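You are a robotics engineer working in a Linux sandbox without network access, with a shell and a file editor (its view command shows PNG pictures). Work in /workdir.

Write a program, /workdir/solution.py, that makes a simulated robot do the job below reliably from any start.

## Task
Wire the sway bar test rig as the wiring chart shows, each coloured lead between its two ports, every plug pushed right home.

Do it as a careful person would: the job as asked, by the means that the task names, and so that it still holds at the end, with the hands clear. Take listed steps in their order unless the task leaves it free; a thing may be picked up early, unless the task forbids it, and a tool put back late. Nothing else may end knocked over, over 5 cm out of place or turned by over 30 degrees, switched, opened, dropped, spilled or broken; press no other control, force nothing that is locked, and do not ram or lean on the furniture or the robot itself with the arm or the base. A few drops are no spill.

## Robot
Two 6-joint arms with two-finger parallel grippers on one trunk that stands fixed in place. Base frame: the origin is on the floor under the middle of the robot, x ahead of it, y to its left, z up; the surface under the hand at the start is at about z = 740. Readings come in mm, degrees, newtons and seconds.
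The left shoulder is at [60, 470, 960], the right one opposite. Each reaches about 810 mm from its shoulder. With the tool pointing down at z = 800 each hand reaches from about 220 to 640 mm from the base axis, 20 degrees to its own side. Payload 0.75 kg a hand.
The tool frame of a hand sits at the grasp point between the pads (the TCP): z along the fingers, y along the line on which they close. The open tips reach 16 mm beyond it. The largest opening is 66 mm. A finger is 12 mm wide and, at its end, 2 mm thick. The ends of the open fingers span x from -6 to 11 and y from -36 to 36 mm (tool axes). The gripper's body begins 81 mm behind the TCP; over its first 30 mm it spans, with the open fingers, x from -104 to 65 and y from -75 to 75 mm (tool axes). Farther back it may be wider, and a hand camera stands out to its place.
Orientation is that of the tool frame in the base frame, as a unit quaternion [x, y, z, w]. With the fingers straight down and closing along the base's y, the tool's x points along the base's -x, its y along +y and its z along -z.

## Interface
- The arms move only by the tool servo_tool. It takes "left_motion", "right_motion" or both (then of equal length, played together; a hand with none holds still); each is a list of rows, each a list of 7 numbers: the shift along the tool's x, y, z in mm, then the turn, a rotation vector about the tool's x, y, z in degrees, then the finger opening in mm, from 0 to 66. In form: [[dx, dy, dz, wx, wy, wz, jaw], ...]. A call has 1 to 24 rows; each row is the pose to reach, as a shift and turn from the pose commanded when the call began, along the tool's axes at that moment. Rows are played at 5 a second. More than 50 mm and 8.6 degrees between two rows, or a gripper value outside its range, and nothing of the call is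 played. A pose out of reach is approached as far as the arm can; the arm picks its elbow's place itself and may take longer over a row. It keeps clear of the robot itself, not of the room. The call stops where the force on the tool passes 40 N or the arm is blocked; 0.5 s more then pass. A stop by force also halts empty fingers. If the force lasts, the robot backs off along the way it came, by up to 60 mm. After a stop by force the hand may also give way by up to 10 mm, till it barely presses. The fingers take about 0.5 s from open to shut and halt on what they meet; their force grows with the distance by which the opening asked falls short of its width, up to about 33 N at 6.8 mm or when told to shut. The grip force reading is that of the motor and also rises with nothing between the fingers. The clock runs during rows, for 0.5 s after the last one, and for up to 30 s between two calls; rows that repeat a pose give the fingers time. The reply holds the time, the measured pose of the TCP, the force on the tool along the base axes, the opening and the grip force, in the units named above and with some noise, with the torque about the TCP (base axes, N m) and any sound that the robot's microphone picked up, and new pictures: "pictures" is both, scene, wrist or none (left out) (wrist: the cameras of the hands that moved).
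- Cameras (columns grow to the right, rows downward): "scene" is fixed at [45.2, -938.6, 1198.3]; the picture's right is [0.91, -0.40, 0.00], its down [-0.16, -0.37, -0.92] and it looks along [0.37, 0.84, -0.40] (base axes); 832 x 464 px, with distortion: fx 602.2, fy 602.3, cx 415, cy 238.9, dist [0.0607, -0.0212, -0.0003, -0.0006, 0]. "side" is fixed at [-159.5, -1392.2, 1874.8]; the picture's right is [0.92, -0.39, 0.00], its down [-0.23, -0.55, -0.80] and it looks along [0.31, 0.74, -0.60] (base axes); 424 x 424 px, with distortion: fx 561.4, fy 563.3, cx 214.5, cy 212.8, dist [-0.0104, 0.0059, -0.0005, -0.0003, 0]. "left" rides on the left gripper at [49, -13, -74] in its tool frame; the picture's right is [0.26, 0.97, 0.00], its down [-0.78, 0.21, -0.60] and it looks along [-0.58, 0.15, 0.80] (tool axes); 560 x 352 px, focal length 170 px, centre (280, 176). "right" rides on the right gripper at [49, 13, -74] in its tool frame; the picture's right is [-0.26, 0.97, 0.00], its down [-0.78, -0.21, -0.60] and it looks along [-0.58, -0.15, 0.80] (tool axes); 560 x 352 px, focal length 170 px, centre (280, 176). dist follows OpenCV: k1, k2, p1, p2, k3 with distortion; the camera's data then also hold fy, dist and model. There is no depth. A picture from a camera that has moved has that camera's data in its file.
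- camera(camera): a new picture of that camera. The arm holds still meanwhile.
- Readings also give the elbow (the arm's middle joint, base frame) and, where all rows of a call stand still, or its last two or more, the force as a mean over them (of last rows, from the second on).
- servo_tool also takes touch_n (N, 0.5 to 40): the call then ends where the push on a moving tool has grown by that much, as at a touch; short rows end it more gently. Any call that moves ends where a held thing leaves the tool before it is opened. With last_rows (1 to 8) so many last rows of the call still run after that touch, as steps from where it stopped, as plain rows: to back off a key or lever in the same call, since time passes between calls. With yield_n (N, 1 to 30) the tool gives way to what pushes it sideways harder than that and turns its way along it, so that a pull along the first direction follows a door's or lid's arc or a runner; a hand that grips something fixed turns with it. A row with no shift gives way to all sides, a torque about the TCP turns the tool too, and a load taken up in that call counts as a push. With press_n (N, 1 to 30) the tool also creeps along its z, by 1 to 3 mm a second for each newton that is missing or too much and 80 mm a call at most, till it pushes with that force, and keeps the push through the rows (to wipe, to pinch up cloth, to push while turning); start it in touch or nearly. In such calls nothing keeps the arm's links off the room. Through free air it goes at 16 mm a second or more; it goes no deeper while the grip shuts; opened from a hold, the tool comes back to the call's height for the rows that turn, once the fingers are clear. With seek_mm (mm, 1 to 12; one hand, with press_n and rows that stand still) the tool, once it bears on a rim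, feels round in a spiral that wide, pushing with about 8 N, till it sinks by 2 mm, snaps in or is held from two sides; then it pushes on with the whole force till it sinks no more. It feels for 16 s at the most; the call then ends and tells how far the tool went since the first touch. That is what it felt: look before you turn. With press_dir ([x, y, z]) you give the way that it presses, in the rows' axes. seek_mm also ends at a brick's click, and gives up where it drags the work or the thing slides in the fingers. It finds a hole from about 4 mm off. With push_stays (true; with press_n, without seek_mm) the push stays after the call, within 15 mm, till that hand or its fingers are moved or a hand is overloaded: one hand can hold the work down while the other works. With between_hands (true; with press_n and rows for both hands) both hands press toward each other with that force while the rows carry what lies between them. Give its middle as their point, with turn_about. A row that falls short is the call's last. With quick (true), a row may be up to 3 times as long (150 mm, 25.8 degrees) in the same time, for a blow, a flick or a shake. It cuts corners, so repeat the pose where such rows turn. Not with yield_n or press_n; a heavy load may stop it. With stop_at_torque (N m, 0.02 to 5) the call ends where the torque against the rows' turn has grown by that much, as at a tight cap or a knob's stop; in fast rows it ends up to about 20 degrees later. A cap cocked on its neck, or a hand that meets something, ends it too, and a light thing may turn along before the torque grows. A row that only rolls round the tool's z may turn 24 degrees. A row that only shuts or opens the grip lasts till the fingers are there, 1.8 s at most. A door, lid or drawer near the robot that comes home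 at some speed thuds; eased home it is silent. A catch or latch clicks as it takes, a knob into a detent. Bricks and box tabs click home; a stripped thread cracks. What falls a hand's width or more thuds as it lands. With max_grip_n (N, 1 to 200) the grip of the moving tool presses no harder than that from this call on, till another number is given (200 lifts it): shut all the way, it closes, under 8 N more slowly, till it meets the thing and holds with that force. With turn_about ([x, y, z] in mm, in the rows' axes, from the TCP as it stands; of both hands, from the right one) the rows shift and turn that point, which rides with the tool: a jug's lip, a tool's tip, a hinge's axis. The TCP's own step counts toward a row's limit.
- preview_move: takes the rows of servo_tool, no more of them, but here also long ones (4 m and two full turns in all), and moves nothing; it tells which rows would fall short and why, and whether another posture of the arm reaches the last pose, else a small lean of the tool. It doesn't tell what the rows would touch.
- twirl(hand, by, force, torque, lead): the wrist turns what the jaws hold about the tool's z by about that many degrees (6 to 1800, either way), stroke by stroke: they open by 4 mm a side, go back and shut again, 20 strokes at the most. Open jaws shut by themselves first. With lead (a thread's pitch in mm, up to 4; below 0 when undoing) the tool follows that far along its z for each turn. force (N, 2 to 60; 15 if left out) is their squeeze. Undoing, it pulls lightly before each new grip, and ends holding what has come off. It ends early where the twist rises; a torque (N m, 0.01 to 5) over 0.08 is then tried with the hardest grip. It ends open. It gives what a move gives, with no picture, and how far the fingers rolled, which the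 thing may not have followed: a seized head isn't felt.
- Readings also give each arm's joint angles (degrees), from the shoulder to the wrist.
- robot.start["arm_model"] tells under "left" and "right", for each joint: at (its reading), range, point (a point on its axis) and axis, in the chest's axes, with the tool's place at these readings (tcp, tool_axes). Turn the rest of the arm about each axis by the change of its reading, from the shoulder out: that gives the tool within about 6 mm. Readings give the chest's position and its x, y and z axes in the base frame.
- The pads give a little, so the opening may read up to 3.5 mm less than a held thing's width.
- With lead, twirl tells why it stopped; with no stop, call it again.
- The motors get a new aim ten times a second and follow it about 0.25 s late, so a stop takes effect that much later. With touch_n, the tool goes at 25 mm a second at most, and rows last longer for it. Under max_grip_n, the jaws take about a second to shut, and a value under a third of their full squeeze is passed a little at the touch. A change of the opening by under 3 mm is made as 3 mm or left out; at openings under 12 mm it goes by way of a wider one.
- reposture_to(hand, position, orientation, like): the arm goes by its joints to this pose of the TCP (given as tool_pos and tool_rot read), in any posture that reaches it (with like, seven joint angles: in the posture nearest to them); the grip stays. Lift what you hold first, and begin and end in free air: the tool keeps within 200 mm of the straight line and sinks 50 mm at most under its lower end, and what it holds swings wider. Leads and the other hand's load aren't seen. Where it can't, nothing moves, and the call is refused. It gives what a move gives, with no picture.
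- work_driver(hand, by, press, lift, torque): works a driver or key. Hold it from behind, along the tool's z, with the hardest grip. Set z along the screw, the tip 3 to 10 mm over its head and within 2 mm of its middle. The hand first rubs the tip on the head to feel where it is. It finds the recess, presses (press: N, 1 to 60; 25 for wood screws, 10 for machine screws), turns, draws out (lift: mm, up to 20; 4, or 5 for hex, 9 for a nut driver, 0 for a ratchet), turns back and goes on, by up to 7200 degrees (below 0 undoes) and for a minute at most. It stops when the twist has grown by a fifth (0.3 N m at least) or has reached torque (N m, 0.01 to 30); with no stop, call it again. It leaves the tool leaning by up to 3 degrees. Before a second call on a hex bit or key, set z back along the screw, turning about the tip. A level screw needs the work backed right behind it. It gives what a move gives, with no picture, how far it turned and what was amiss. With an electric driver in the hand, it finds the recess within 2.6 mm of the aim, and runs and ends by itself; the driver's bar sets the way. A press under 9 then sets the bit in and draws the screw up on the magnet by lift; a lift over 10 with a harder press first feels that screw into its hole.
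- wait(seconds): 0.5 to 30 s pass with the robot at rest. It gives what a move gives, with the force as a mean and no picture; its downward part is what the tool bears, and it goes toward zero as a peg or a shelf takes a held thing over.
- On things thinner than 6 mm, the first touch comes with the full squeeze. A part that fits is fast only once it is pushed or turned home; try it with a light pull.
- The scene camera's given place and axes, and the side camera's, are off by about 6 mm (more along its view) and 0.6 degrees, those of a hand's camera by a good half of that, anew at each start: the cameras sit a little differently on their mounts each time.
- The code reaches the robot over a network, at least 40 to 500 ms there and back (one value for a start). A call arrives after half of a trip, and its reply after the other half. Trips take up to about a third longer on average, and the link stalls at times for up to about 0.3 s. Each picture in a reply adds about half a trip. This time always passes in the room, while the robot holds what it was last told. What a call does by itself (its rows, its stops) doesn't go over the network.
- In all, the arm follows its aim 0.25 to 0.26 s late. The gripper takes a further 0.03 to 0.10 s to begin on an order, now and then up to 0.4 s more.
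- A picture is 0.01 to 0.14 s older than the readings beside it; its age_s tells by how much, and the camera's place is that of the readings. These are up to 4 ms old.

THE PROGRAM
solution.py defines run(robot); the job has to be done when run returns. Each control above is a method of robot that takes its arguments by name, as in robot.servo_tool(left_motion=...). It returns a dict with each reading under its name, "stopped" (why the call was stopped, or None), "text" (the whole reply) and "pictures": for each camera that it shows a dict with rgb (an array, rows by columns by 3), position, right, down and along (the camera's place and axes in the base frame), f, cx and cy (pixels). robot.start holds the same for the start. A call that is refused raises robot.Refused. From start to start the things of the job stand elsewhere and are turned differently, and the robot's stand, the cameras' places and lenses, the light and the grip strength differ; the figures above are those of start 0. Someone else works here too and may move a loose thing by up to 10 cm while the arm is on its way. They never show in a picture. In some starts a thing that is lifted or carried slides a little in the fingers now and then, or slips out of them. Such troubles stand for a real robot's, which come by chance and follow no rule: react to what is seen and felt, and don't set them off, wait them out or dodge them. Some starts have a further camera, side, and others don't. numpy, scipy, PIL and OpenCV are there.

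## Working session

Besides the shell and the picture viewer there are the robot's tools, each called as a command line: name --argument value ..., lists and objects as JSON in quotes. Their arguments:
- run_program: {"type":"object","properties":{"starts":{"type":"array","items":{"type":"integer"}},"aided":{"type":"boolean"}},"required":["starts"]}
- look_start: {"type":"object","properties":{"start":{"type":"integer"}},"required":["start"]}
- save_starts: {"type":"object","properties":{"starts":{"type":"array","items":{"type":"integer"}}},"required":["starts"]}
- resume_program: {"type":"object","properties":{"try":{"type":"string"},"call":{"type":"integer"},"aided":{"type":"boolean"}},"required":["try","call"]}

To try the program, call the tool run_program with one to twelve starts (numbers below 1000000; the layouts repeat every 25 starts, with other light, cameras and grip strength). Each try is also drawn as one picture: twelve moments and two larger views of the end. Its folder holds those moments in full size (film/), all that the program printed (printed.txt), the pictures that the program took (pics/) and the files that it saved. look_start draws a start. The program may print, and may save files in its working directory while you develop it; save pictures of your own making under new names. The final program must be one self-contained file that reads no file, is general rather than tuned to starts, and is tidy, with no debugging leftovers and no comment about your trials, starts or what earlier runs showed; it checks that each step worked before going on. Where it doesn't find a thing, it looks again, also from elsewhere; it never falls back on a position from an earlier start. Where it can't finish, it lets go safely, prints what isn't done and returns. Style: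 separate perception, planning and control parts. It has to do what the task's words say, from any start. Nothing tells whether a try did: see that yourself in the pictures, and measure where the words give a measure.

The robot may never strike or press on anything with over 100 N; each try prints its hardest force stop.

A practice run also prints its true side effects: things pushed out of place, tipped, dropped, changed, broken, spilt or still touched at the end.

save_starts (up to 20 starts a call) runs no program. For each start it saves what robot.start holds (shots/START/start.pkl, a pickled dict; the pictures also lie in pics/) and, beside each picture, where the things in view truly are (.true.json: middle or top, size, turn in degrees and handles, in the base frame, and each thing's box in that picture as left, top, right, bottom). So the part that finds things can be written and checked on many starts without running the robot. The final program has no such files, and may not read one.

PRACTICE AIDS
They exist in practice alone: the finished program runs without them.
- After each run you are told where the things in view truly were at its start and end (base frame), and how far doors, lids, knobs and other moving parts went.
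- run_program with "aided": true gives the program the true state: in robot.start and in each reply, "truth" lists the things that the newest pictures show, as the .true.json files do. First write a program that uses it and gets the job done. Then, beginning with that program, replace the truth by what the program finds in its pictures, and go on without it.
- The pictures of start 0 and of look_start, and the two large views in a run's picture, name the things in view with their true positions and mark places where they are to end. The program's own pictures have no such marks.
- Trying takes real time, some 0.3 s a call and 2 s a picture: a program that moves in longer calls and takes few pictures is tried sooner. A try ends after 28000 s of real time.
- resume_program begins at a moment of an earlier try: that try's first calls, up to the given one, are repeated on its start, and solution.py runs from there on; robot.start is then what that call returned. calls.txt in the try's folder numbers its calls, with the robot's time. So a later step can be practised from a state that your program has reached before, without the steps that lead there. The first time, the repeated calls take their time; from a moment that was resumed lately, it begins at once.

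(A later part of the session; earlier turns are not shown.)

```bash
cd /workdir; cat src/d_plan.py
```

```text
# ======================================================================================
# Planning
# ======================================================================================

EASY_POSTURE = np.array([35.0, 25, 90, 0, 65, 35])
COMFORT = np.array([[-70, 120], [-60, 66], [22, 152], [-130, 130], [14, 120], [-165, 165]])
OPEN, PAD_DEPTH, BODY_END = 66.0, 10.0, -16.0
CORD_LENGTH, CARRY_HEIGHT, DRAW_LIFT = 340.0, 70.0, 20.0
MOST_LAYOUTS, MOST_DRAWS = 5, 6  # for each lead
USUAL_HOLD = (hand_pose(-4 * X) @ Pose(-PAD_DEPTH * Z)).inverse()  # a plug's pose in the tool's frame
RIG_SKIN = np.array([[x, y, z] for y in np.arange(-334, 335, 6.0)
                     for x, z in [(0, z) for z in range(-35, 40, 6)] + [(x, 40) for x in range(0, 91, 10)]])
PLUG_TOP = box_corners(range(-16, 13, 4), (-7, 0, 7), [7])
PLUG_SKIN = np.concatenate([PLUG_TOP, PLUG_TOP - 14 * Z, box_corners(range(-44, -16, 4), (-3, 3), [3])])


def comfortable(joints):
    return ((joints > COMFORT[:, 0]) & (joints < COMFORT[:, 1])).all()


def reaches(calibration, tool):
    """Whether an arm takes a tool pose well clear of its limits."""
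    if length(tool @ (-200 * Z) - calibration.kinematics.points[1]) > 630:
        return False
    joints = calibration.joints(tool, EASY_POSTURE)
    return comfortable(joints) and length(calibration.tool(joints).p - tool.p) < 0.5


def clearance(tool, opening, points):
    """About how far the hand stays from some points."""
    local = tool.inverse() @ points
    x, y, z = local.T
    up = 16 - z
    fingers = np.max([-up, abs(x - 2) - np.minimum(6 + 0.36 * up, 28), 0.9 * (abs(y) - opening / 2 - 3 - 0.45 * up)], 0)
    body = np.max([z + 81, abs(x + 20) - 85, abs(y) - 75], 0)
    return np.min([fingers, body, length(local - (49, 0, -74)) - 30], initial=np.inf)


def headroom(held):
    """How far the fingers stay off the rig's top edge when a plug that they hold so is home; below 0, they meet it."""
    return clearance(at_socket(Pose(), 6) @ held.inverse(), 14, RIG_SKIN)


def count_alike(plug, plugs, reach=20.0):
    return sum(other.colour == plug.colour and length(other.pose.p - plug.pose.p) < reach for other in plugs)


@dataclass
class Seat:
    """What is known of a plug in its socket."""

    snapped: bool = False  # it was heard to snap in, and has not shown well out since
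    home: bool = False     # and nothing casts doubt on its being right home
    seen: bool = False     # it was looked at since its cord may last have been pulled
    depth: float = None    # how deep its pin shows


@dataclass
class Bench:
    """What is known of the work."""

    rig: Pose
    wiring: list = None                                # each socket's colour
    order: tuple = COLOURS                             # in which the leads are to be wired
    loose: list = field(default_factory=list)          # the plugs on the table
    filled: dict = field(default_factory=dict)         # the sockets that hold their plug, each with its Seat
    presses: Counter = field(default_factory=Counter)  # how often each socket's plug was gripped anew
    layouts: Counter = field(default_factory=Counter)  # how often a plug of each colour was laid out
    mishaps: Counter = field(default_factory=Counter)  # how often a move with a plug of each colour went wrong
    failed: list = field(default_factory=list)         # the plugs, as they lay, that could not be taken up
    drawn: list = field(default_factory=list)          # the plugs, as they lay, that were to be drawn out by their cord

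    def unfinished(self):
        return [socket for socket in range(12) if not self.filled.get(socket, Seat()).home]

    def obstacles(self):
        seated = [at_socket(self.rig, socket) @ PLUG_SKIN for socket in self.filled]
        return np.concatenate([self.rig @ RIG_SKIN, *seated])

    def sockets(self, colour):
        return [socket for socket in range(12) if self.wiring[socket] == colour]

    def wired(self):
        return [colour for colour in COLOURS if not self.empty(colour)]

    def empty(self, colour):
        return [socket for socket in self.sockets(colour) if socket not in self.filled]

    def anchors(self, colour):
        """Where a lead's cord hangs on a plug in the rig."""
        return [at_socket(self.rig, socket) @ (-PIN_TIP * X) for socket in self.sockets(colour) if socket in self.filled]

    def doubt(self, place, hard):
        """Notes that the leads which run past a place may have been pulled. After a hard pull, a look won't do."""
        y = (self.rig.inverse() @ place)[1]
        for socket, seat in self.filled.items():
            upper, lower = SOCKET_Y[self.sockets(self.wiring[socket])]
            if lower - 50 < y < upper + 50:
                seat.seen, seat.home = False, seat.home and not hard

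    def missing(self):
        """How many plugs are neither in a socket nor known to lie somewhere."""
        return 12 - len(self.filled) - len(self.loose)

    def failures(self, plug):
        return count_alike(plug, self.failed)

    def may_draw(self, plug):
        return count_alike(plug, self.drawn) < 2 and count_alike(plug, self.drawn, np.inf) < MOST_DRAWS

    def view(self, picture):
        """A view of the table, without the plugs that stick in the rig."""
        return View(picture, self.rig, [at_socket(self.rig, socket) @ PLUG_SPACE for socket in self.filled])

    def sticks_in_rig(self, plug, view):
        """Whether a plug that seems to lie at the rig's foot sticks in a socket; if so, that is noted."""
        for socket in self.empty(plug.colour):
            near = length((at_socket(self.rig, socket).p - plug.pose.p)[:2]) < 25 and self.presses[socket] < 3
            depth = near and seated_depth(View(view.picture, self.rig), plug.colour, self.rig, socket)
            if depth and depth > 6:
                dbg("STICKS", socket, depth)
                self.filled[socket] = Seat(depth=depth)
                return True
        return False

    def update(self, view):
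        """Replaces what was known of the loose plugs in a view by what it shows."""
        loose = []
        for colour in filter(self.empty, COLOURS):
            found = [plug for plug in find_plugs(view, colour, self.rig) if not self.sticks_in_rig(plug, view)]
            found += [replace(plug, match=0.98 * plug.match)
                      for plug in self.loose if plug.colour == colour and not view.shows_well(plug.pose)]
            found = sorted(distinct(found), key=lambda plug: 0.05 * self.failures(plug) - plug.trust)
            loose += found[:len(self.empty(colour))]
        self.loose = distinct(loose)


def plan_look(arm, point, distance=115.0, heading=0.0):
    """A tool pose from which the hand's camera sees a point of the table from high above, or None."""
    for tilt, roll in ((0, 0), (10, 0), (20, 0), (10, 12), (20, 12), (10, 24), (20, 24), (30, 24)):
        axes = hand_pose(point, heading, tilt, -arm.sign * roll)
        tool = axes @ Pose((-8, 0, -distance / -axes.R[2, 2]))
        if reaches(arm.calibration, tool):
            return tool
    return None


@dataclass
class Grip:
    """A firm grip has the plug's body, pin forward; any other only serves to lay the plug out better."""

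    tool: Pose
    opening: float
    cost: float = 0.0
    firm: bool = True
    crowded: bool = False                           # something lies beside the plug, between the fingers
    up: np.ndarray = field(default_factory=Z.copy)  # the way from which the fingers come


def grip_pose(plug_pose, rig, tilt, along=-4.0, lift=0.0, swing=0.0, roll=0.0):
    """The tool pose for a place along a plug, with the fingers' ends at least `lift` over the table."""
    tool = plug_pose @ hand_pose(along * X, swing, tilt, roll) @ Pose(-PAD_DEPTH * Z)
    lowest = (tool @ box_corners((-3, 8), (-8, 8), [16]))[:, 2].min()
    return tool.shifted(max(0, table_height(rig) + lift - lowest) * Z)


def grip_places(plug, bench):
    """Places along a plug for the fingers, the best first, as (cost, along, opening, crowded).

    After a failure the fingers try another place, and after more they take the boot.
    """
    places, failures = [], bench.failures(plug)
    others = [other.pose @ PLUG_TOP for other in bench.loose if length(other.pose.p - plug.pose.p) > 12]
    x, y, _ = (plug.pose.inverse() @ np.reshape(others, (-1, 3))).T
    for along, opening in [*itertools.product((-4, -7, -1, -10, 2, 5), (26, 20)), (-22, 20), (-22, 15)]:
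        level = abs(AROUND_X - along) <= 8
        on_top = plug.clutter[level & (abs(AROUND_Y) <= 5)].mean()
        beside = plug.clutter[level & (abs(AROUND_Y) > 8) & (abs(AROUND_Y) <= opening / 2 + 3)].mean()
        meets_plug = ((abs(x - along) < 8) & (abs(y) < opening / 2 + 4)).any()
        cost = 6 * on_top + 4 * beside + 6 * meets_plug + 0.03 * abs(along + 4) + 0.1 * (opening < 26)
        places.append((cost + (failures if along > BODY_END else 1.5), along, opening, beside > 0.08))
    places.sort()
    return [place for place in places if failures % 2 == 0 or abs(place[1] - places[0][1]) > 5]


def plan_grip(arm, plug, bench):
    """The best grip on a loose plug, or None. Where a cord lies beside it, the fingers stay over that cord."""
    obstacles, places = bench.obstacles(), grip_places(plug, bench)
    obstacles = obstacles[length(obstacles - plug.pose.p) < 200]
    for swing, roll in itertools.product((0, 180), (0, 18, -18)):
        tilts = [tilt for tilt in (20, 10, 30, 0, 40, -10)
                 if reaches(arm.calibration, grip_pose(plug.pose, bench.rig, tilt, -4, 10, swing, roll))]
        up, grips = (plug.pose @ hand_pose(0 * X, swing, 0, roll)).R @ -Z, []
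        for (cost, along, opening, crowded), tilt in itertools.product(places, tilts):
            on_body = along > BODY_END
            tool = grip_pose(plug.pose, bench.rig, tilt, along, 4.0 * (crowded and on_body), swing, roll)
            room = 3 if swing or roll else headroom(tool.inverse() @ plug.pose)
            firm = on_body and not (swing or roll) and 0 <= tilt <= 30 and room > -7
            grips += [Grip(tool, opening, cost + 0.08 * max(0, 3 - room) + 0.5 * (not firm), firm, crowded, up)]
        for grip in sorted(grips, key=lambda grip: grip.cost):
            if min(clearance(grip.tool.shifted(height * up), grip.opening, obstacles) for height in (0, 15, 30)) > 1.5:
                return grip
    return None


def plan_roll(arm, socket, held, rig):
    """The least roll about its pin with which an arm brings a held plug home in a socket, or None."""
    for roll in -arm.sign * np.array([0, 8, 16, 22, 28]):
        if reaches(arm.calibration, at_socket(rig, socket, PIN_LENGTH + 8, roll) @ held.inverse()):
            return roll
    return None


def burial(place, socket, rig):
    """How far, from 0 to 1, a place on the table lies under a socket's plug and the raised part of its cord."""
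    x, y, _ = rig.inverse() @ place - SOCKETS[socket]
    return np.exp(-(y / 36) ** 4) * ramp(x, -135, -70)


def in_loop(place, colour, bench):
    """How far, from 0 to 1, a place lies within the loop that a wired lead forms with the rig."""
    (x, y, _), (upper, lower) = bench.rig.inverse() @ place, SOCKET_Y[bench.sockets(colour)]
    return ramp(x, -175, -140) * ramp(min(upper - y, y - lower), -35, -10)


def caught(place, colour, wired, bench):
    """How far, from 0 to 1, a plug of one colour at a place is caught once the lead of another is wired.

    It is caught under that lead's plugs, and in its loop if it must go to a socket outside, which would hook its cord.
    """
    first, last = bench.sockets(wired)
    leaves = any(not first < socket < last for socket in bench.sockets(colour))
    return max(leaves * in_loop(place, wired, bench), burial(place, first, bench.rig), burial(place, last, bench.rig))


def plan_order(bench):
    """The order of the leads that catches the fewest plugs. Begun ones come first, and the rest isn't changed idly."""
    harm = {(first, later): sum(caught(plug.pose.p, later, first, bench) for plug in bench.loose if plug.colour == later)
            + 0.1 * (bench.order.index(first) > bench.order.index(later))
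            for first, later in itertools.permutations(COLOURS, 2)}
    empty = {colour: len(bench.empty(colour)) for colour in COLOURS}
    return min(itertools.permutations(COLOURS), key=lambda order: (
        [empty[colour] for colour in order], sum(harm[pair] for pair in itertools.combinations(order, 2))))


def awkwardness(plug, socket, bench):
    """How much a plug's way to a socket would twist its lead, or drag or cover its loose twin."""
    twin = next((other.pose.p for other in bench.loose if other.colour == plug.colour and other is not plug), None)
    if twin is None:
        return 0.0
    seated, on_the_left = at_socket(bench.rig, socket).p, plug.pose.p[1] > twin[1]
    swaps_ends = on_the_left != (socket == bench.sockets(plug.colour)[0])
    passes_twin = on_the_left != (seated[1] > twin[1])
    return length(twin - seated) / 250 + 1.0 * swaps_ends + 1.5 * passes_twin + 5 * burial(twin, socket, bench.rig)


@dataclass
class Move:
    """An arm takes a plug to a socket, or lays it out on the table for a taker; with neither, it draws it out."""

    cost: float
    arm: object
    plug: Plug
    socket: int = None
    taker: object = None


def grip_options(arms, plugs, bench, busy):
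    """The ways to take up any of some plugs, as (cost, arm, plug, grip).

    A plug that is hard to grip, or caught by a wired lead, is rather drawn out by its cord; then the grip is None.
    """
    for plug in plugs:
        grips = {arm: grip for arm in arms if (grip := plan_grip(arm, plug, bench))}
        risk = 0.5 * bench.failures(plug) + 2 * (1 - plug.trust)
        trapped = any(caught(plug.pose.p, plug.colour, colour, bench) > 0.6 for colour in bench.wired())
        if bench.may_draw(plug) and (trapped or all(grip.cost > 1.8 for grip in grips.values())):
            yield risk + 1.5, max(arms, key=lambda arm: arm.sign * plug.pose.p[1]), plug, None
        else:
            yield from ((risk + grip.cost + 0.2 * (arm is not busy), arm, plug, grip) for arm, grip in grips.items())


def plan_lead(arms, colour, bench, busy):
    """The best next move of a lead's own, or None."""
    moves, plugs = [], [plug for plug in bench.loose if plug.colour == colour]
    for (cost, arm, plug, grip), socket in itertools.product(grip_options(arms, plugs, bench, busy), bench.empty(colour)):
        cost += awkwardness(plug, socket, bench)
        rolls = {taker: plan_roll(taker, socket, USUAL_HOLD, bench.rig) for taker in arms}
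        if not (grip and grip.firm):
            moves.append(Move(cost + 2.5, arm, plug, taker=grip and arm))
        elif rolls[arm] is not None:
            moves.append(Move(cost + abs(rolls[arm]) / 40, arm, plug, socket))
        else:
            moves += [Move(cost + 2.5, arm, plug, taker=taker) for taker in arms if rolls[taker] is not None]
    return min(moves, key=lambda move: move.cost, default=None)


def plan_move(arms, bench, busy):
    """The next move, or None. The leads are wired one by one, and what each would catch is first laid aside."""
    bench.order = plan_order(bench)
    colours = sorted(bench.order, key=lambda colour: bench.mishaps[colour] // 8)
    move = next(filter(None, (plan_lead(arms, colour, bench, busy) for colour in colours)), None)
    if move is None or move.socket is None:
        return move

    def in_the_way(plug):
        if plug is move.plug or bench.failures(plug) >= 3 or bench.layouts[plug.colour] >= MOST_LAYOUTS:
            return False
        if plug.colour == move.plug.colour:
            return burial(plug.pose.p, move.socket, bench.rig) > 0.4
        return caught(plug.pose.p, plug.colour, move.plug.colour, bench) > 0.4

    clearings = [Move(cost + 3 * (not (grip and grip.firm)), arm, plug, taker=grip and arm)
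                 for cost, arm, plug, grip in grip_options(arms, filter(in_the_way, bench.loose), bench, busy)]
    return min(clearings, key=lambda move: move.cost, default=move)


def plan_draw(arms, plug, cord, bench):
    """How a plug is drawn out to a clear place on its cord: the arm, its grip there and the tool's shift; or None."""
    rig, obstacles, options = bench.rig, bench.obstacles(), []
    for (place, way, clutter), swerve, share in itertools.product(cord, (0, 30, -30, 60, -60), (1, 0.7, 0.4)):
        shift = -share * (way + 25) * lying(place.p, place.heading + swerve).R[:, 0]
        slack = [CORD_LENGTH - way - length(place.p + shift - anchor) for anchor in bench.anchors(plug.colour)]
        loops = sum(max(in_loop(place.p + part * shift, colour, bench) for part in (0, 0.5, 1)) for colour in bench.wired())
        cost = 3 * clutter + way / 150 + abs(swerve) / 60 + 2 * (1 - share) + 1.5 * loops
        cost += count_alike(plug, bench.drawn) * ramp(way, 90, 60)
        if clutter < 0.7 and min(slack, default=1) > 0:
            options.append((cost, place, shift))
    for _, place, shift in sorted(options, key=lambda option: option[0])[:60]:
        for tilt, swing, arm in itertools.product((10, 0, 20), (0, 180), arms):
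            tool = grip_pose(place, rig, tilt, 0, -1.5, swing)
            if all(reaches(arm.calibration, pose) and clearance(pose, 20, obstacles) > 4
                   for pose in (tool, tool.shifted(shift + DRAW_LIFT * Z))):
                return arm, Grip(tool, 20), shift
    return None


def plan_place(move, bench):
    """About where a plug is laid out: each further time nearer to its taker's side, since its cord draws it back."""
    y = move.plug.pose.p[1] if move.taker is move.arm else 60 * move.taker.sign
    further = 20 * (bench.layouts[move.plug.colour] % 4)
    return np.array([bench.rig.p[0] - 150, y + np.clip(200 * move.taker.sign - y, -further, further)])


def plan_spot(arm, taker, held, bench, view, near):
    """Where an arm lays a held plug on bare table so that `taker` can grip it: the tool's pose, or None.

    Where its twin sticks in the rig, the plug points away from that, since its cord would turn it so anyway,
    and lies so far off that the cord has no slack to curl in.
    """
    rig, obstacles, anchors = bench.rig, bench.obstacles(), bench.anchors(held.colour)
    xs, ys = rig.p[0] + np.arange(-230, -50.0, 2), near[1] + np.arange(-130, 131.0, 2)
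    busy = 1 - view.from_above(~view.hidden * (1 - view.things), xs, ys, table_height(rig) + 2)
    busy = 8 * cv2.GaussianBlur(busy, (0, 0), 6) + 12 * cv2.GaussianBlur(busy, (0, 0), 13)
    spots, earlier = [], bench.order[:bench.order.index(held.colour)]
    for i, j in itertools.product(range(0, len(xs), 5), range(0, len(ys), 5)):
        place = np.array([xs[i], ys[j], table_height(rig) + PLUG_HALF_WIDTH])
        cost = busy[i, j] + length(place[:2] - near) / (200 if taker is arm else 70) + 3 * ramp(xs[i] - rig.p[0], -135, -60)
        cost += sum(ramp(length(plug.pose.p - place), 70, 30) for plug in bench.loose)
        cost += 2 * max((caught(place + 15 * X, held.colour, colour, bench) for colour in earlier), default=0)
        for slack in (CORD_LENGTH - length(place - anchor) for anchor in anchors):
            cost += ramp(slack, 80, 170) + 10 * ramp(slack, 35, 0)
        easy = sum(np.clip((place[1] - anchor[1]) / 3, -45, 45) for anchor in anchors)
        spots += [(cost + abs(heading - easy) / 60, *place, heading) for heading in (0, 25, -25, 45, -45, 80, -80)]
    for _, *place, heading in sorted(spots)[:2000]:
        pose = lying(place, heading)
        if all(any(reaches(taker.calibration, grip_pose(pose.shifted(aside * Y), rig, tilt)) for tilt in (20, 10, 0))
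               for aside in (-25, 25)):
            for roll in (0, 10, 20):
                tool = (pose @ Pose((1 + roll / 5) * Z, turn(-arm.sign * roll * X))) @ held.pose.inverse()
                if reaches(arm.calibration, tool) and clearance(tool, 30, obstacles) > 8:
                    return tool
    return None


def plan_carry(start, held, goal, bench):
    """The tool's way with a plug: back out from under what lies on its front, up, and along behind the sockets."""
    rig, plug, path = bench.rig, start @ held, [start]
    if plug.p[2] < rig.p[2] - 15:
        low = start.shifted(5 * Z)
        buried = any(burial(plug.p, socket, rig) > 0.2 for socket in bench.filled)
        out = buried * max(0, (rig.inverse() @ plug @ (PIN_TIP * X))[0] + 50) * X
        ways = [low.shifted(-way) for way in (25 * unit(plug.R[:, 0] * [1, 1, 0]) + out, out)]
        path = [low] + [way for way in ways if clearance(way, 14, bench.obstacles()) > 3 and way.p[0] <= low.p[0]][:1]
    start, level, back = path[-1], table_height(rig) + CARRY_HEIGHT, rig.p[0] - 82
    path += [start.shifted(max(0, level - 15 - start.p[2]) * Z)]
    return path + [Pose((min(pose.p[0], back), pose.p[1], level), pose.R) for pose in (start, goal)] + [goal]


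def plan_retreat(tool, held, path, rig):
    """The way back along a path on which a plug has snagged, and on along the table, out from under any cord."""
    passed = path[:max(1, np.argmin([length(pose.p - tool.p) for pose in path]))]
    plug = passed[0] @ held
    low = passed[0].shifted(min(0, table_height(rig) + PLUG_HALF_WIDTH + 4 - plug.p[2]) * Z)
    return passed[::-1] + [low], low.shifted(-np.clip(plug.p[0] - rig.p[0] + 160, 0, 90) * X)
```

```bash
cd /workdir; cat src/e_arm.py src/dbg.py build.sh
```

```text
# ======================================================================================
# Control
# ======================================================================================

JOINT_STIFFNESS = np.array([1.45, 5.5, 4.1, 1.27, 2.4, 0.25])  # N m for each degree
# How far each joint's command has to lead it, going down (first row) and going up, and by how much that may vary.
USUAL_LEAD = np.array([[-0.15, -1.1, -0.45, -0.2, -0.3, -0.2], [0.15, 0.35, 0.45, 0.2, 0.1, 0.2]])
LEAD_RANGE = np.array([1.2, 0.9, 1.1, 2.0, 1.1, 1.8])
LEAST_JOINT_STEP = np.array([0.02, 0.02, 0.02, 0.15, 0.05, 0.15])
# Where a pin feels for its socket, sideways and upward of where that is expected.
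TOUCHES = ((0, 0), (0, 3), (0, -3), (0, 6), (0, -6), (3, 0), (-3, 0), (0, 9))
# Each push has a force, a sideways sway and a rocking angle; a pin that is pushed straight tends to bind.
FIRST_PUSHES = ((5, 6, 0), (8, 0, 3), (10, 0, 3))
FURTHER_PUSHES = ((10, 0, 3), (12, 0, 3), (14, 0, 3), (14, 6, 5), (16, 0, 5), (18, 6, 3), (20, 0, 5), (22, 0, 3),
                  (24, 0, 2))
CAUGHT_DEPTH, MOST_DEPTH = 8.0, 22.0  # beyond the second, the fingers are sliding along the plug


class Setback(Exception):
    """A step did not work out; the job looks again and goes on from what it finds."""


class Arm:
    """Moves one tool to true poses, in spite of its soft joints and their friction."""

    def __init__(self, robot, side):
        start = robot.start
        self.robot, self.side, self.sign = robot, side, SIDES[side]
        chest = Pose(start["chest position"], np.transpose(start["chest axes"]))
        self.kinematics = Kinematics(start["arm_model"][side], chest)
        self.calibration = Calibration(self.kinematics)
        self.lead = USUAL_LEAD.copy()
        self.hold_ups = []  # the places at which the tool was stopped in what should have been free air
        self._read(start)
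        self.command, self.jaw, self.snapped = self.joints, OPEN, False

    def _read(self, reply):
        side = self.side
        self.reading = Pose(reply[side + "_tool_pos"], Rotation.from_quat(reply[side + "_tool_rot"]).as_matrix())
        self.joints = self.kinematics.inverse(self.reading, np.array(reply[side + "_joint angles"])[REAL_JOINTS])
        self.gap, self.pictures = reply[side + "_finger_gap"], reply.get("pictures")

    @property
    def tool(self):
        return self.calibration.tool(self.joints)

    @property
    def holds(self):
        return self.jaw == 0 and self.gap > 0.8

    def raised(self, height=850.0):
        """The tool's pose, lifted to this height if it is lower."""
        tool = self.tool
        return tool.shifted(max(0, height - tool.p[2]) * Z)

    def _call(self, control, **arguments):
        try:
            reply = control(**arguments)
        except self.robot.Refused as refusal:
            raise Setback(f"a move was refused ({refusal})") from refusal
        self._read(reply)
        return reply

    def _between(self, start, goal, stride):
        """Joint commands from one to another, in steps that are short enough for a row."""
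        for count in itertools.count(int(abs(goal - start).max() / 12) + 1):
            commands = np.linspace(start, goal, count + 1)
            poses = [self.kinematics.forward(joints) for joints in commands]
            steps = [first.inverse() @ second for first, second in zip(poses, poses[1:])]
            if all(length(step.p) < stride and length(turn_vector(step.R)) < 6.5 for step in steps):
                return list(commands[1:])

    def _play(self, commands, stride=40.0, hold=0, **options):
        """Leads the joints' command through the given ones. Tells whether it got through unstopped."""
        path = [joints for start, goal in zip([self.command, *commands], commands)
                for joints in self._between(start, goal, stride)] + commands[-1:] * hold
        while path:
            origin = self.kinematics.forward(self.command).inverse()
            poses = [origin @ self.kinematics.forward(joints) for joints in path[:24]]
            rows = [[*pose.p, *turn_vector(pose.R), self.jaw] for pose in poses]
            rows = list(itertools.takewhile(lambda row: length(row[3:6]) < 90, rows))
            reply = self._call(self.robot.servo_tool, **{self.side + "_motion": np.array(rows).tolist()}, **options)
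            self.snapped |= "snap" in reply["text"]
            if reply["stopped"] or "out of reach" in reply["text"]:
                dbg("STOP", reply["stopped"], [k + str(v) for k, v in reply.items() if "out of reach" in k])
                if not reply["stopped"]:
                    self._reset_command()
                self.command = self.joints
                return False
            self.command, path = path[len(rows) - 1], path[len(rows):]
        return True

    def _reset_command(self):
        """Makes the pose that is read the commanded one."""
        self._call(self.robot.reposture_to, hand=self.side, like=np.insert(self.joints, 2, 0).tolist(),
                   position=self.reading.p.tolist(), orientation=Rotation.from_matrix(self.reading.R).as_quat().tolist())

    def _aim(self, goal, start):
        """The joint command that makes the joints go from `start` to `goal` and stay there."""
        return goal + self.lead[(goal > start).astype(int), range(6)]

    def travel(self, *poses, stride=40.0, **options):
        """Goes through some poses in free air: straight, except where that would strain the arm."""
        path, last = [self.joints], self.tool
        for pose in poses:
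            count = int(length(pose.p - last.p) / (2.8 * stride)) + 1
            for share in np.linspace(0, 1, count + 1)[1:]:
                joints = self.calibration.joints(last.toward(pose, share), EASY_POSTURE)
                if comfortable(joints) or (share == 1 and pose is poses[-1]):
                    path.append(joints)
            last = pose
        if not self._play([self._aim(goal, start) for start, goal in zip(path, path[1:])], stride, 1, **options):
            self.give_up("the arm was stopped on its way")

    def step(self, pose, learn=True):
        """Makes a short, exact move, and learns from it how much lead the joints need here."""
        goal = self.calibration.joints(pose, self.joints)
        moving = abs(goal - self.joints) > LEAST_JOINT_STEP
        which = (goal > self.joints).astype(int), np.arange(6)
        if not self._play([np.where(moving, self._aim(goal, self.joints), self.command)], stride=15):
            self.give_up("the arm met something")
        if learn:
            self.lead[which] += 0.7 * moving * np.clip(self.command - self.joints - self.lead[which], -0.6, 0.6)
            self.limit_lead(1.0)

    def limit_lead(self, share):
        self.lead = USUAL_LEAD + np.clip(self.lead - USUAL_LEAD, -share * LEAD_RANGE, share * LEAD_RANGE)

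    def give_up(self, reason):
        self.hold_ups.append(self.tool.p)
        raise Setback(reason)

    def push(self, poses, force, place):
        """Goes through some poses against what it touches, with the joints wound up for this force at this place."""
        goals = [self.calibration.joints(pose, self.joints) for pose in poses]
        ahead = self.calibration.joints(poses[0].shifted(5 * unit(force)), self.joints)
        wind = self._aim(ahead, goals[0]) - ahead + self.kinematics.torques(self.joints, force, place) / JOINT_STIFFNESS
        return self._play([goal + wind for goal in goals], stride=8, hold=2)

    def relax(self):
        self._play([self.joints + self.lead.mean(0)], stride=20)

    def set_jaw(self, opening):
        self.jaw = opening
        self._play([self.command], hold=2)

    def look(self):
        self._play([self.command], pictures="wrist")
        return self.calibration.place(Picture(self.pictures[self.side], self.reading, self.joints, self.gap))


def close_on(arm, grip):
    """Lowers the fingers round a plug and shuts them."""
    arm.jaw = grip.opening
    arm.travel(grip.tool.shifted(16 * grip.up), stride=20)
    for height in (8, 3, 0):
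        arm.step(grip.tool.shifted(height * grip.up), learn=height > 5)
    dbg("  down err", (grip.tool.inverse() @ arm.tool).p, (arm.tool.p - grip.tool.p)[2])
    if (arm.tool.p - grip.tool.p) @ grip.up > 6:
        raise Setback("the fingers came down on something")
    arm.set_jaw(0)
    dbg("  gap", arm.gap)


def let_go(arm, opening=22.0):
    """Opens the fingers and draws them off what they held."""
    arm.relax()
    arm.set_jaw(opening)
    arm.limit_lead(0.6)
    away = arm.tool @ Pose(-30 * Z)
    arm.travel(away, away.shifted(40 * Z), stride=20)


def held_pose(tool, plug_pose):
    """A plug's pose in the frame of the tool whose fingers have squared it up."""
    held = tool.inverse() @ plug_pose
    along, across = unit(held.R[:, 0] * [1, 0, 1]), np.sign(held.R[1, 1]) * Y
    return Pose(held.p * [1, 0, 1], np.c_[along, across, np.cross(along, across)])


class Insertion:
    """An arm's work at a socket. `entering` is the plug's pose with its pin's tip in the mouth."""

    def __init__(self, arm, entering, held):
        self.arm, self.mouth, self.held = arm, entering @ Pose(PIN_TIP * X), held @ Pose(PIN_TIP * X)
        self.stopped = arm.snapped = False

    @property
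    def tip(self):
        """The pin's tip: its depth, and how far it lies beside and over the socket's axis."""
        return (self.mouth.inverse() @ self.arm.tool @ self.held).p

    def tool_at(self, depth, aside=0.0, pitch=0.0):
        return self.mouth @ Pose((depth, aside, 0), turn(pitch * Y)) @ self.held.inverse()

    def bear(self, force, sway, rock):
        """Bears on the plug along its pin, swaying it and rocking it about its tip."""
        depth = self.tip[0] + np.sign(force)
        poses = [self.tool_at(depth, way * sway, way * rock) for way in (0, 1, 1, -1, -1, 0)]
        self.stopped = not self.arm.push(poses, force * self.mouth.R[:, 0], self.mouth @ (depth * X))
        dbg("  push", force, self.tip, "SNAP" * self.arm.snapped)
        if not self.arm.holds:
            raise Setback("the plug has slipped out of the fingers")

    def line_up(self):
        """Brings the pin's tip right in front of the mouth, then up to it."""
        for _ in range(3):
            self.arm.travel(self.tool_at(-19), stride=15)
            for depth in (-14, -10, -6):
                self.arm.step(self.tool_at(depth), learn=depth > -14)
            dbg("  lined", self.tip)
            if length(self.tip[1:]) < 1:
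                break
        if length(self.tip - [-6, 0, 0]) > 7:
            self.arm.give_up("the plug is held back by its cord")
        for depth in (-3, -1, 1, 3):
            self.arm.step(self.tool_at(depth), learn=False)
            dbg("  creep", depth, self.tip)
            if depth - self.tip[0] > 1.5:
                break

    def enter(self):
        """Feels for the socket till the pin is caught in it."""
        expected = self.mouth
        for aside, up in TOUCHES:
            self.mouth, before = expected @ Pose((0, aside, up)), np.nan
            dbg("  touch", aside, up)
            self.line_up()
            for push in FIRST_PUSHES:
                self.bear(*push)
                depth, off_axis, _ = self.tip
                if depth > CAUGHT_DEPTH and abs(off_axis) > 5:
                    raise Setback("the plug has turned in the fingers")
                if self.arm.snapped or depth > CAUGHT_DEPTH or depth > max(before + 1, CAUGHT_DEPTH - 2):
                    return
                if depth < before + 0.7 and depth < 3:
                    break
                before = depth
            self.arm.relax()
        raise Setback("the pin did not find the socket")

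    def push_home(self, most, deepest=MOST_DEPTH):
        """Pushes ever harder till the plug snaps in, and once more to bed it. Tells whether it snapped."""
        for force, sway, rock in FURTHER_PUSHES:
            if self.arm.snapped:
                self.bear(force, 0, 2)
                break
            if force > most or self.tip[0] > deepest:
                break
            self.bear(force, sway, rock)
            if self.stopped:
                break
        self.arm.relax()
        return self.arm.snapped

    def draw_out(self, most):
        """Pulls with up to so much force. Tells whether the plug came out."""
        start = self.tip[0]
        for force in range(6, most + 1, 3):
            self.bear(-force, 0, 3 * (force > 6))
            if self.stopped or self.tip[0] < start - 9:
                break
        self.arm.relax()
        if self.tip[0] > start - 9:
            return False
        self.arm.travel(self.arm.tool.shifted(-max(0, self.tip[0] + 25) * self.mouth.R[:, 0]), stride=10)
        return True




# ---- dev only
import pickle as _pickle, time as _time, traceback as _tb
np.set_printoptions(suppress=True, precision=1, linewidth=250, legacy='1.25')
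_LINES = []
def dbg(*a):
    f = lambda v: '%.2f' % v if isinstance(v, (float, np.floating)) else str(v)
    _LINES.append('%d ' % (len(SPY.log) - 1) + ' '.join(map(f, a)))
def dbg_cal(job):
    _pickle.dump((job.bench.rig.p, job.bench.rig.heading, {a.side: a.calibration.values for a in job.arms}), open('cal.pkl', 'wb'))
class _Spy:
    def __init__(s, robot): s.r = robot; s.start = robot.start; s.Refused = robot.Refused; s.log = [('start', {}, s.strip(robot.start))]
    def strip(s, rep): return dict(rep, pictures={k: {a: b for a, b in v.items() if a != 'rgb'} for k, v in (rep.get('pictures') or {}).items()})
    def __getattr__(s, name):
        def f(**kw):
            rep = getattr(s.r, name)(**kw); s.log.append((name, kw, s.strip(rep))); return rep
        return f
_run = run
def run(robot):
    spy = _Spy(robot); globals()['SPY'] = spy; t = _time.time()
    try: _run(spy)
    except Exception: _LINES.append(_tb.format_exc()); print('CRASH', _tb.format_exc()[-200:])
    finally:
        open('dbg.txt', 'w').write('\n'.join(_LINES) + '\n')
        _pickle.dump(spy.log, open('log.pkl', 'wb')); print('calls', len(spy.log), 'clock', spy.log[-1][2].get('clock'), 'real', round(_time.time() - t), 'setbacks', sum('SETBACK' in l for l in _LINES))
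#!/bin/bash
cd /workdir/src; cat [a-f]_*.py dbg.py > ../solution.py; python3 -c "import ast;ast.parse(open('/workdir/solution.py').read())"
```

```bash
cd /workdir; cat src/f_job.py
```

```text
# ======================================================================================
# The job
# ======================================================================================

SEARCH_PLANE = lying((545, -100, 775), 0)  # upright across the table; the first pictures are searched on it
# Hand poses for pictures, for the left arm; the right one mirrors them. Place, heading, tilt:
FAR_LOOKS = ((400, 60, 900, 0, 50), (390, 130, 900, -5, 45), (400, 0, 890, -10, 50))
# Share of the way out to the rig's end, distance from its face, height, heading, tilt, roll:
NEAR_LOOKS = ((1.0, 65, 850, -15, 45, 0), (1.0, 70, 805, 15, 20, 0), (0.8, 65, 860, 0, 45, 20),
              (0.4, 65, 830, 15, 20, 0), (0.2, 70, 830, -30, 5, 0), (0.1, 80, 820, 0, 25, -20),
              (0.0, 65, 860, -15, 45, 0))
# Place in the rig's frame, tilt:
CHART_LOOKS = ((0, -30, 290, 62), (-40, 30, 280, 60), (-40, -100, 280, 60), (-80, -30, 250, 60), (-110, -30, 190, 60))
# By how much each further round of pictures is taken from elsewhere.
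ELSEWHERE = np.array([(0, 0, 0), (-25, 45, 20), (-10, -45, 10), (-45, 20, 40), (0, 80, 25)], float)
MOST_STEPS = 100
MOST_PRESSES = {False: 6, True: 3}  # in a row, of a plug that has not, or has, snapped in


class Job:
    def __init__(self, robot):
        self.arms = [Arm(robot, side) for side in SIDES]
        self.bench = Bench(SEARCH_PLANE)
        self.busy = None  # the arm that is over the table
        self.held = None  # the plug that it holds, with its pose in the tool's frame
        self.way = None   # the tool poses by which it has carried that plug
        self.surveys = 0
        self.missed = 0   # how many plugs the last survey did not find
        self.idle = 0     # how many surveys in a row have shown nothing to do
        self.snag_force = 20  # what pull ends a carry; it grows with each, since the joints' friction shows in it

    # ---- Looking ----

    def park(self, arm):
        arm.jaw = OPEN
        arm.travel(arm.raised(880), hand_pose((330, 380 * arm.sign, 980), tilt=10))

    def use(self, arm):
        """Clears the table for an arm."""
        if self.busy not in (arm, None):
            self.park(self.busy)
        self.busy = arm

    def look_from(self, arm, place, heading, tilt, roll=0):
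        """A list of one picture, with the fingers tilted as far toward `tilt` as the arm allows; else of none."""
        for less in (0, 8, 16, 24):
            tool = hand_pose(place, heading, tilt - less, roll)
            if reaches(arm.calibration, tool):
                self.use(arm)
                arm.travel(tool)
                return [arm.look()]
        dbg("unreachable look", arm.side, place)
        return []

    def look_at(self, arm, point, distance=115.0):
        """A picture of a point of the table from above, or None where the arm can't get one."""
        tool = plan_look(arm, np.r_[point[:2], table_height(self.bench.rig)], distance)
        if tool is None:
            return None
        self.use(arm)
        arm.jaw = OPEN
        arm.travel(arm.raised(), tool)
        return arm.look()

    def fit_rig(self, pictures, edges, least):
        """Fits the rig and the arms to the rings in the pictures, if that explains so many rings for each arm."""
        sightings, rig = [], self.bench.rig
        for arm in self.arms:
            for picture in map(arm.calibration.place, pictures[arm]):
                rings = find_rings(picture, rig)
                named = (name_rings_by_place if edges else name_rings_by_pattern)(picture, rings, rig)
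                sightings += [(arm.side, picture, named)] * bool(named)
        fitted, rig = adjust({arm.side: arm.calibration for arm in self.arms}, rig, sightings, edges)
        explained = Counter()
        for side, picture, named in sightings:
            explained[side] += count_explained(picture, named, rig, fitted[side])
        dbg("rings", [(side[0], len(named)) for side, _, named in sightings], dict(explained), rig.p, rig.heading)
        if min(explained[side] for side in SIDES) < least:
            return False
        self.bench.rig = rig
        for arm in self.arms:
            arm.calibration = fitted[arm.side]
        return True

    def find_rig(self, pictures):
        for shift in ELSEWHERE:
            for arm, (x, y, z, heading, tilt) in itertools.product(self.arms, FAR_LOOKS):
                pictures[arm] += self.look_from(arm, (x, y * arm.sign, z) + shift, heading * arm.sign, tilt)
            if self.fit_rig(pictures, {}, least=12):
                return
        raise Setback("the rig was not found")

    def calibrate(self, pictures):
        """Learns from close pictures of the rig where each arm's tool and camera truly are."""
        for shift in ELSEWHERE:
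            rig = self.bench.rig
            for arm, (share, back, z, heading, tilt, roll) in itertools.product(self.arms[::-1], NEAR_LOOKS):
                inner, outer = 30 * arm.sign, (rig @ SOCKETS[0 if arm.sign > 0 else 11])[1]
                place = (rig.p[0] - back, inner + share * (outer - inner), z) + shift
                pictures[arm] += self.look_from(arm, place, heading * arm.sign, tilt, roll * arm.sign)
            edges = {arm.side: (pictures[arm][0], find_finger_edges(pictures[arm])) for arm in self.arms}
            if self.fit_rig(pictures, edges, least=25) and self.fit_rig(pictures, edges, least=40):
                dbg_cal(self)
                return
        raise Setback("the sockets were not seen well enough")

    def find_wiring(self):
        rig = self.bench.rig
        arm = self.arms[int(rig.p[1] < 0)]
        for shift, (*place, tilt) in itertools.product(ELSEWHERE[:3], CHART_LOOKS):
            for picture in self.look_from(arm, rig @ place + shift * [1, 1, 0], 0, tilt):
                self.bench.wiring = read_chart(picture, rig)
            if self.bench.wiring:
                return
        raise Setback("the chart could not be read")

    def survey(self):
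        """Looks the table over for the loose plugs, each time from other places."""
        bench, shift = self.bench, ELSEWHERE[self.surveys % len(ELSEWHERE)]
        self.surveys += 1
        for row, y in enumerate((-330, -150, 20, 170, 340)[::-self.busy.sign]):
            for x in (-160, -70)[::(-1) ** row]:
                point = bench.rig @ (x, y, 0) + shift
                picture = self.look_at(self.arms[int(point[1] < 0)], point, 130)
                if picture:
                    bench.update(bench.view(picture))
        self.missed = bench.missing()
        dbg("survey", [(p.colour, p.pose.p[:2].round().tolist(), round(p.pose.heading), round(p.trust, 2)) for p in bench.loose])

    def look_again(self, arm, point):
        """Looks at the loose plugs round a point from right above it, since they may have moved."""
        picture = self.look_at(arm, point)
        if picture:
            self.bench.update(self.bench.view(picture))

    def check_seat(self, socket):
        """Looks at a plug in its socket. One that seems to have come out, even a little, no longer counts as home."""
        bench, seat = self.bench, self.bench.filled[socket]
        point = at_socket(bench.rig, socket).p - 15 * X
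        arm = max(self.arms, key=lambda arm: arm.sign * point[1] + 60 * (arm is self.busy))
        picture = next(filter(None, (self.look_at(arm, point + shift) for shift in ELSEWHERE)), None)
        if picture is None:
            raise Setback("a socket is out of sight")
        bench.update(bench.view(picture))
        seat.seen = True
        before, seat.depth = seat.depth, seated_depth(View(picture, bench.rig), bench.wiring[socket], bench.rig, socket)
        if ring_shows(picture, bench.rig, socket):
            dbg("  RING SHOWS", socket)
            seat.snapped = seat.home = False
        elif before and seat.depth and seat.depth < min(before, PIN_LENGTH - 1.5) - 3:
            seat.home = False

    # ---- Handling ----

    def pick(self, arm, plug):
        """Takes a loose plug up. Tells whether it is held firmly."""
        try:
            self.held, firm = self.grip_plug(arm, plug)
        except Setback:
            self.bench.failed.append(plug)
            raise
        self.bench.loose = [other for other in self.bench.loose if other is not plug]
        return firm

    def grip_plug(self, arm, plug):
        """Shuts the fingers on a plug after a last look from close by. Gives the held plug and whether it is firm."""
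        bench = self.bench
        grip, retry = plan_grip(arm, plug, bench), bench.failures(plug) > 0
        self.use(arm)
        arm.jaw = 30
        arm.travel(arm.raised(), grip.tool.shifted(80 * grip.up), grip.tool.shifted(38 * grip.up))
        seen = next_to(plug, find_plugs(bench.view(arm.look()), plug.colour, bench.rig), 12)
        if seen is None and not retry:
            raise Setback(f"the {plug.colour} plug does not show from close by")
        seen = seen or plug
        grip = plan_grip(arm, seen, bench) or grip
        dbg("  plug", seen.pose.p, seen.pose.heading, "moved", (plug.pose.inverse() @ seen.pose).p[:2], seen.trust,
            "grip", (seen.pose.inverse() @ grip.tool @ (PAD_DEPTH * Z))[::2], grip.opening, grip.cost, "" if grip.firm else "LOOSE")
        if grip.cost > 1:
            bench.doubt(seen.pose.p, hard=False)
        close_on(arm, grip)
        by_body = 12 < arm.gap < (13.8 if grip.crowded else 19.2)
        if not (by_body or (arm.holds and (retry or not grip.firm))):
            raise Setback(f"the {plug.colour} plug was not gripped well")
        on_edge = 0.4 * max(0, arm.gap - 13) * by_body  # a plug that lies on an edge is as much higher as it is wider
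        return Plug(plug.colour, held_pose(arm.tool, seen.pose.shifted(on_edge * Z))), grip.firm and by_body

    def carry(self, arm, tool):
        """Takes the held plug to a tool pose, feeling for snags."""
        self.way = plan_carry(arm.tool, self.held.pose, tool, self.bench)
        try:
            arm.travel(*self.way, stride=30, touch_n=self.snag_force)
        except Setback:
            self.snag_force = min(self.snag_force + 3, 40)
            raise
        if not arm.holds:
            raise Setback(f"the {self.held.colour} plug has slipped out of the fingers")

    def take_back(self, arm):
        """Takes the held plug back to the table by the way it came, which undoes a snag."""
        back, away = plan_retreat(arm.tool, self.held.pose, self.way, self.bench.rig)
        dbg("SNAG", arm.tool.p, self.snag_force)
        with suppress(Setback):
            arm.travel(*back, stride=20)
            arm.travel(away, stride=20, touch_n=self.snag_force)
        self.drop_off(arm)

    def drop_off(self, arm):
        """Lets go of the held plug on the table, and sees where it has come to lie."""
        place, self.held, self.way = (arm.tool @ self.held.pose).p, None, None
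        let_go(arm, 26)
        self.look_again(arm, place)

    def lay_down(self, arm, taker, near, view):
        """Lays the held plug on a bare spot near a place."""
        tool = plan_spot(arm, taker, self.held, self.bench, view, near)
        if tool is None:
            raise Setback("there is no room to lay a plug down")
        dbg("  spot", (tool @ self.held.pose).p, (tool @ self.held.pose).heading)
        self.carry(arm, tool.shifted(20 * Z))
        for lift in (10, 4, 0):
            arm.step(tool.shifted(lift * Z), learn=lift > 5)
        self.drop_off(arm)

    def lay_out(self, move):
        """Lays a plug where it is in nobody's way and its taker can grip it."""
        arm, bench = move.arm, self.bench
        near = plan_place(move, bench)
        bench.layouts[move.plug.colour] += 1
        view = bench.view(self.look_at(arm, near, 130) or arm.look())
        self.pick(arm, move.plug)
        self.lay_down(arm, move.taker, near, view)

    def draw(self, move):
        """Draws a plug out from under what lies on it, by a clear part of its cord."""
        bench, plug = self.bench, move.plug
        picture = next(filter(None, (self.look_at(move.arm, plug.pose @ (-back * X), 130) for back in (75, 40, 0))), None)
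        arms = sorted(self.arms, key=lambda arm: arm is not move.arm)
        plan = picture and plan_draw(arms, plug, follow_cord(bench.view(picture), plug), bench)
        bench.drawn += [plug] * (1 if plan else 2)
        if not plan:
            dbg("  no clear cord")
            return
        arm, grip, shift = plan
        dbg("  cord", grip.tool.p, shift)
        self.use(arm)
        arm.jaw = grip.opening
        arm.travel(arm.raised(), grip.tool.shifted(70 * Z))
        bench.doubt(plug.pose.p, hard=False)
        close_on(arm, grip)
        if not (arm.holds and arm.gap < 4):
            raise Setback(f"the {plug.colour} cord was not gripped alone")
        lifted = grip.tool.shifted(DRAW_LIFT * Z)
        arm.travel(lifted, lifted.shifted(shift), stride=20, touch_n=self.snag_force)
        bench.loose = [other for other in bench.loose if other is not plug]
        let_go(arm)
        self.look_again(arm, plug.pose.p + shift)

    def insert(self, move):
        """Takes a plug to its socket, from above so that it gets no cord before its face, and pushes it in.

        Where the fingers would meet the rig before it is home, they only start it, and grip it anew later.
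        """
        arm, socket, rig = move.arm, move.socket, self.bench.rig
        firm = self.pick(arm, move.plug)
        roll, room = plan_roll(arm, socket, self.held.pose, rig), headroom(self.held.pose)
        if roll is None or not firm:
            raise Setback("the plug is not held so that it can go in")
        work = Insertion(arm, at_socket(rig, socket, 0, roll), self.held.pose)
        self.carry(arm, work.tool_at(-19).shifted(24 * Z))
        only_start = room < 2.5
        try:
            work.enter()
            work.push_home(*((12, max(CAUGHT_DEPTH, PIN_LENGTH + room - 3)) if only_start else (24, MOST_DEPTH)))
            if not (arm.snapped or (only_start and work.tip[0] > CAUGHT_DEPTH - 1)):
                raise Setback("the plug did not go in")
        except Setback as setback:
            dbg("  TROUBLE", setback, work.tip)
            if not arm.holds or work.tip[0] < 3 or (not arm.snapped and work.draw_out(most=6)):
                raise
            work.stopped = True
        self.leave(arm, socket, Seat(arm.snapped, arm.snapped and not (only_start or work.stopped)))

    def leave(self, arm, socket, seat):
        """Lets go of a plug in a socket, and sees whether it stays there."""
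        self.held, self.way, self.bench.filled[socket] = None, None, seat
        let_go(arm, arm.gap + 9)
        self.check_seat(socket)
        if seat.home:
            self.bench.presses[socket] = 0

    def press_again(self, socket):
        """Grips a plug anew that sticks in its socket, and pushes it home; one that won't go is drawn out."""
        bench, seat = self.bench, self.bench.filled[socket]
        bench.presses[socket] += 1
        dbg("PRESS", socket, seat)
        rolls = {arm: plan_roll(arm, socket, USUAL_HOLD, bench.rig) for arm in self.arms}
        arm = min((arm for arm in self.arms if rolls[arm] is not None), key=lambda arm: abs(rolls[arm]))
        pose = at_socket(bench.rig, socket, np.clip(seat.depth or 11, 8, 14), rolls[arm])
        grip = Grip(pose @ Pose(-2 * X) @ USUAL_HOLD.inverse(), 27, up=pose.R[:, 2])
        self.use(arm)
        arm.jaw = grip.opening
        arm.travel(arm.raised(), grip.tool.shifted(65 * grip.up))
        close_on(arm, grip)
        if arm.gap < 7:
            del bench.filled[socket]
            raise Setback("there is no plug in the socket")
        held = held_pose(arm.tool, pose)
        work = Insertion(arm, at_socket(bench.rig, socket, 0, rolls[arm]), held)
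        snapped = work.push_home(most=14 if seat.snapped else 24) or seat.snapped
        if not snapped and bench.presses[socket] % 2 == 0 and work.draw_out(most=21):
            self.held = Plug(bench.wiring[socket], held)
            del bench.filled[socket]
            raise Setback("the plug would not go home")
        self.leave(arm, socket, Seat(snapped, snapped and not work.stopped))

    def put_back(self, arm):
        """Lays the held plug down somewhere near the hand."""
        rig, tool = self.bench.rig, arm.tool
        near = np.array([rig.p[0] - 150, tool.p[1]])
        self.carry(arm, Pose((min(tool.p[0], rig.p[0] - 120), near[1], table_height(rig) + CARRY_HEIGHT), tool.R))
        self.lay_down(arm, arm, near, self.bench.view(arm.look()))

    def recover(self):
        """Frees the busy hand: it lays down what it holds, and failing that lets go where it is."""
        arm = self.busy
        for _ in range(2):
            if self.held and arm.holds:
                with suppress(Setback):
                    arm.relax()
                    (self.take_back if self.way else self.put_back)(arm)
        self.held = self.way = None
        if arm.jaw < OPEN:
            with suppress(Setback):
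                let_go(arm, min(max(arm.gap + 8, 22), OPEN))
        for arm in self.arms:
            while arm.hold_ups:
                self.bench.doubt(arm.hold_ups.pop(), hard=True)

    # ---- The whole ----

    def look_over(self, sockets):
        """Looks at some plugs in the rig once more. Tells whether that has cast doubt on one."""
        before = self.bench.unfinished()
        for socket in sorted(sockets)[::self.busy.sign]:
            self.check_seat(socket)
        return self.bench.unfinished() != before

    def choose_move(self):
        """The best move, chosen anew after a look at its plug; None where there is none."""
        bench, looked = self.bench, []
        for _ in range(4):
            move = plan_move(self.arms, bench, self.busy)
            if move is None or any(length(move.plug.pose.p - place) < 30 for place in looked[-1:]):
                break
            looked.append(move.plug.pose.p)
            self.look_again(move.arm, move.plug.pose.p)
        return plan_move(self.arms, bench, self.busy)

    def press_next(self, snapped):
        """Presses a plug that isn't known to be home and has, or has not, snapped in. Tells whether there was one."""
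        bench = self.bench
        due = [socket for socket, seat in sorted(bench.filled.items())
               if not seat.home and seat.snapped == snapped and bench.presses[socket] < MOST_PRESSES[snapped]]
        if due:
            self.press_again(min(due, key=bench.presses.__getitem__))
        return bool(due)

    def move_next(self):
        """Makes the next move with a loose plug, or looks for one. Tells whether there was anything to try."""
        bench = self.bench
        if len(bench.filled) == 12 or self.idle >= len(ELSEWHERE):
            return False
        if bench.missing() > self.missed:
            self.survey()
        move = self.choose_move()
        self.idle = 0 if move else self.idle + 1
        if move is None:
            self.survey()
            return True
        dbg("MOVE", move.arm.side, move.plug.colour, move.plug.pose.p[:2], move.socket, "LAYOUT " + move.taker.side if move.taker else "DRAW" if move.socket is None else None, move.cost)
        try:
            (self.lay_out if move.taker else self.draw if move.socket is None else self.insert)(move)
        except Setback:
            bench.mishaps[move.plug.colour] += 1
            raise
        return True

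    def wire(self):
        """Plugs that have snapped in but may have been pulled since are pressed last, when nothing else can pull."""
        filled = self.bench.filled
        for _ in range(MOST_STEPS):
            try:
                self.look_over(socket for socket, seat in filled.items() if not seat.seen)
                if not (self.press_next(False) or self.move_next() or self.press_next(True) or self.look_over(filled)):
                    return
            except Setback as setback:
                dbg("SETBACK", setback)
                self.recover()

    def prepare(self):
        for arm in self.arms:
            self.park(arm)
        pictures = {arm: [] for arm in self.arms}
        self.find_rig(pictures)
        self.calibrate(pictures)
        self.find_wiring()

    def clear_hands(self):
        for arm in self.arms:
            for _ in range(3):
                with suppress(Setback):
                    self.park(arm)
                    break

    def report(self):
        bench = self.bench
        for socket in bench.unfinished():
            state = "is not pushed right home in" if socket in bench.filled else "is missing from"
            print(f"Not done: the {bench.wiring[socket]} plug {state} port {socket + 1} from the left.")
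        if not bench.unfinished():
            print("All six leads are wired as the chart shows, and all twelve plugs have snapped home.")

    def run(self):
        try:
            self.prepare()
        except Setback as setback:
            print(f"Not done: no lead is wired, since {setback}.")
        else:
            self.wire()
            self.report()
        self.clear_hands()


def run(robot):
    Job(robot).run()
```

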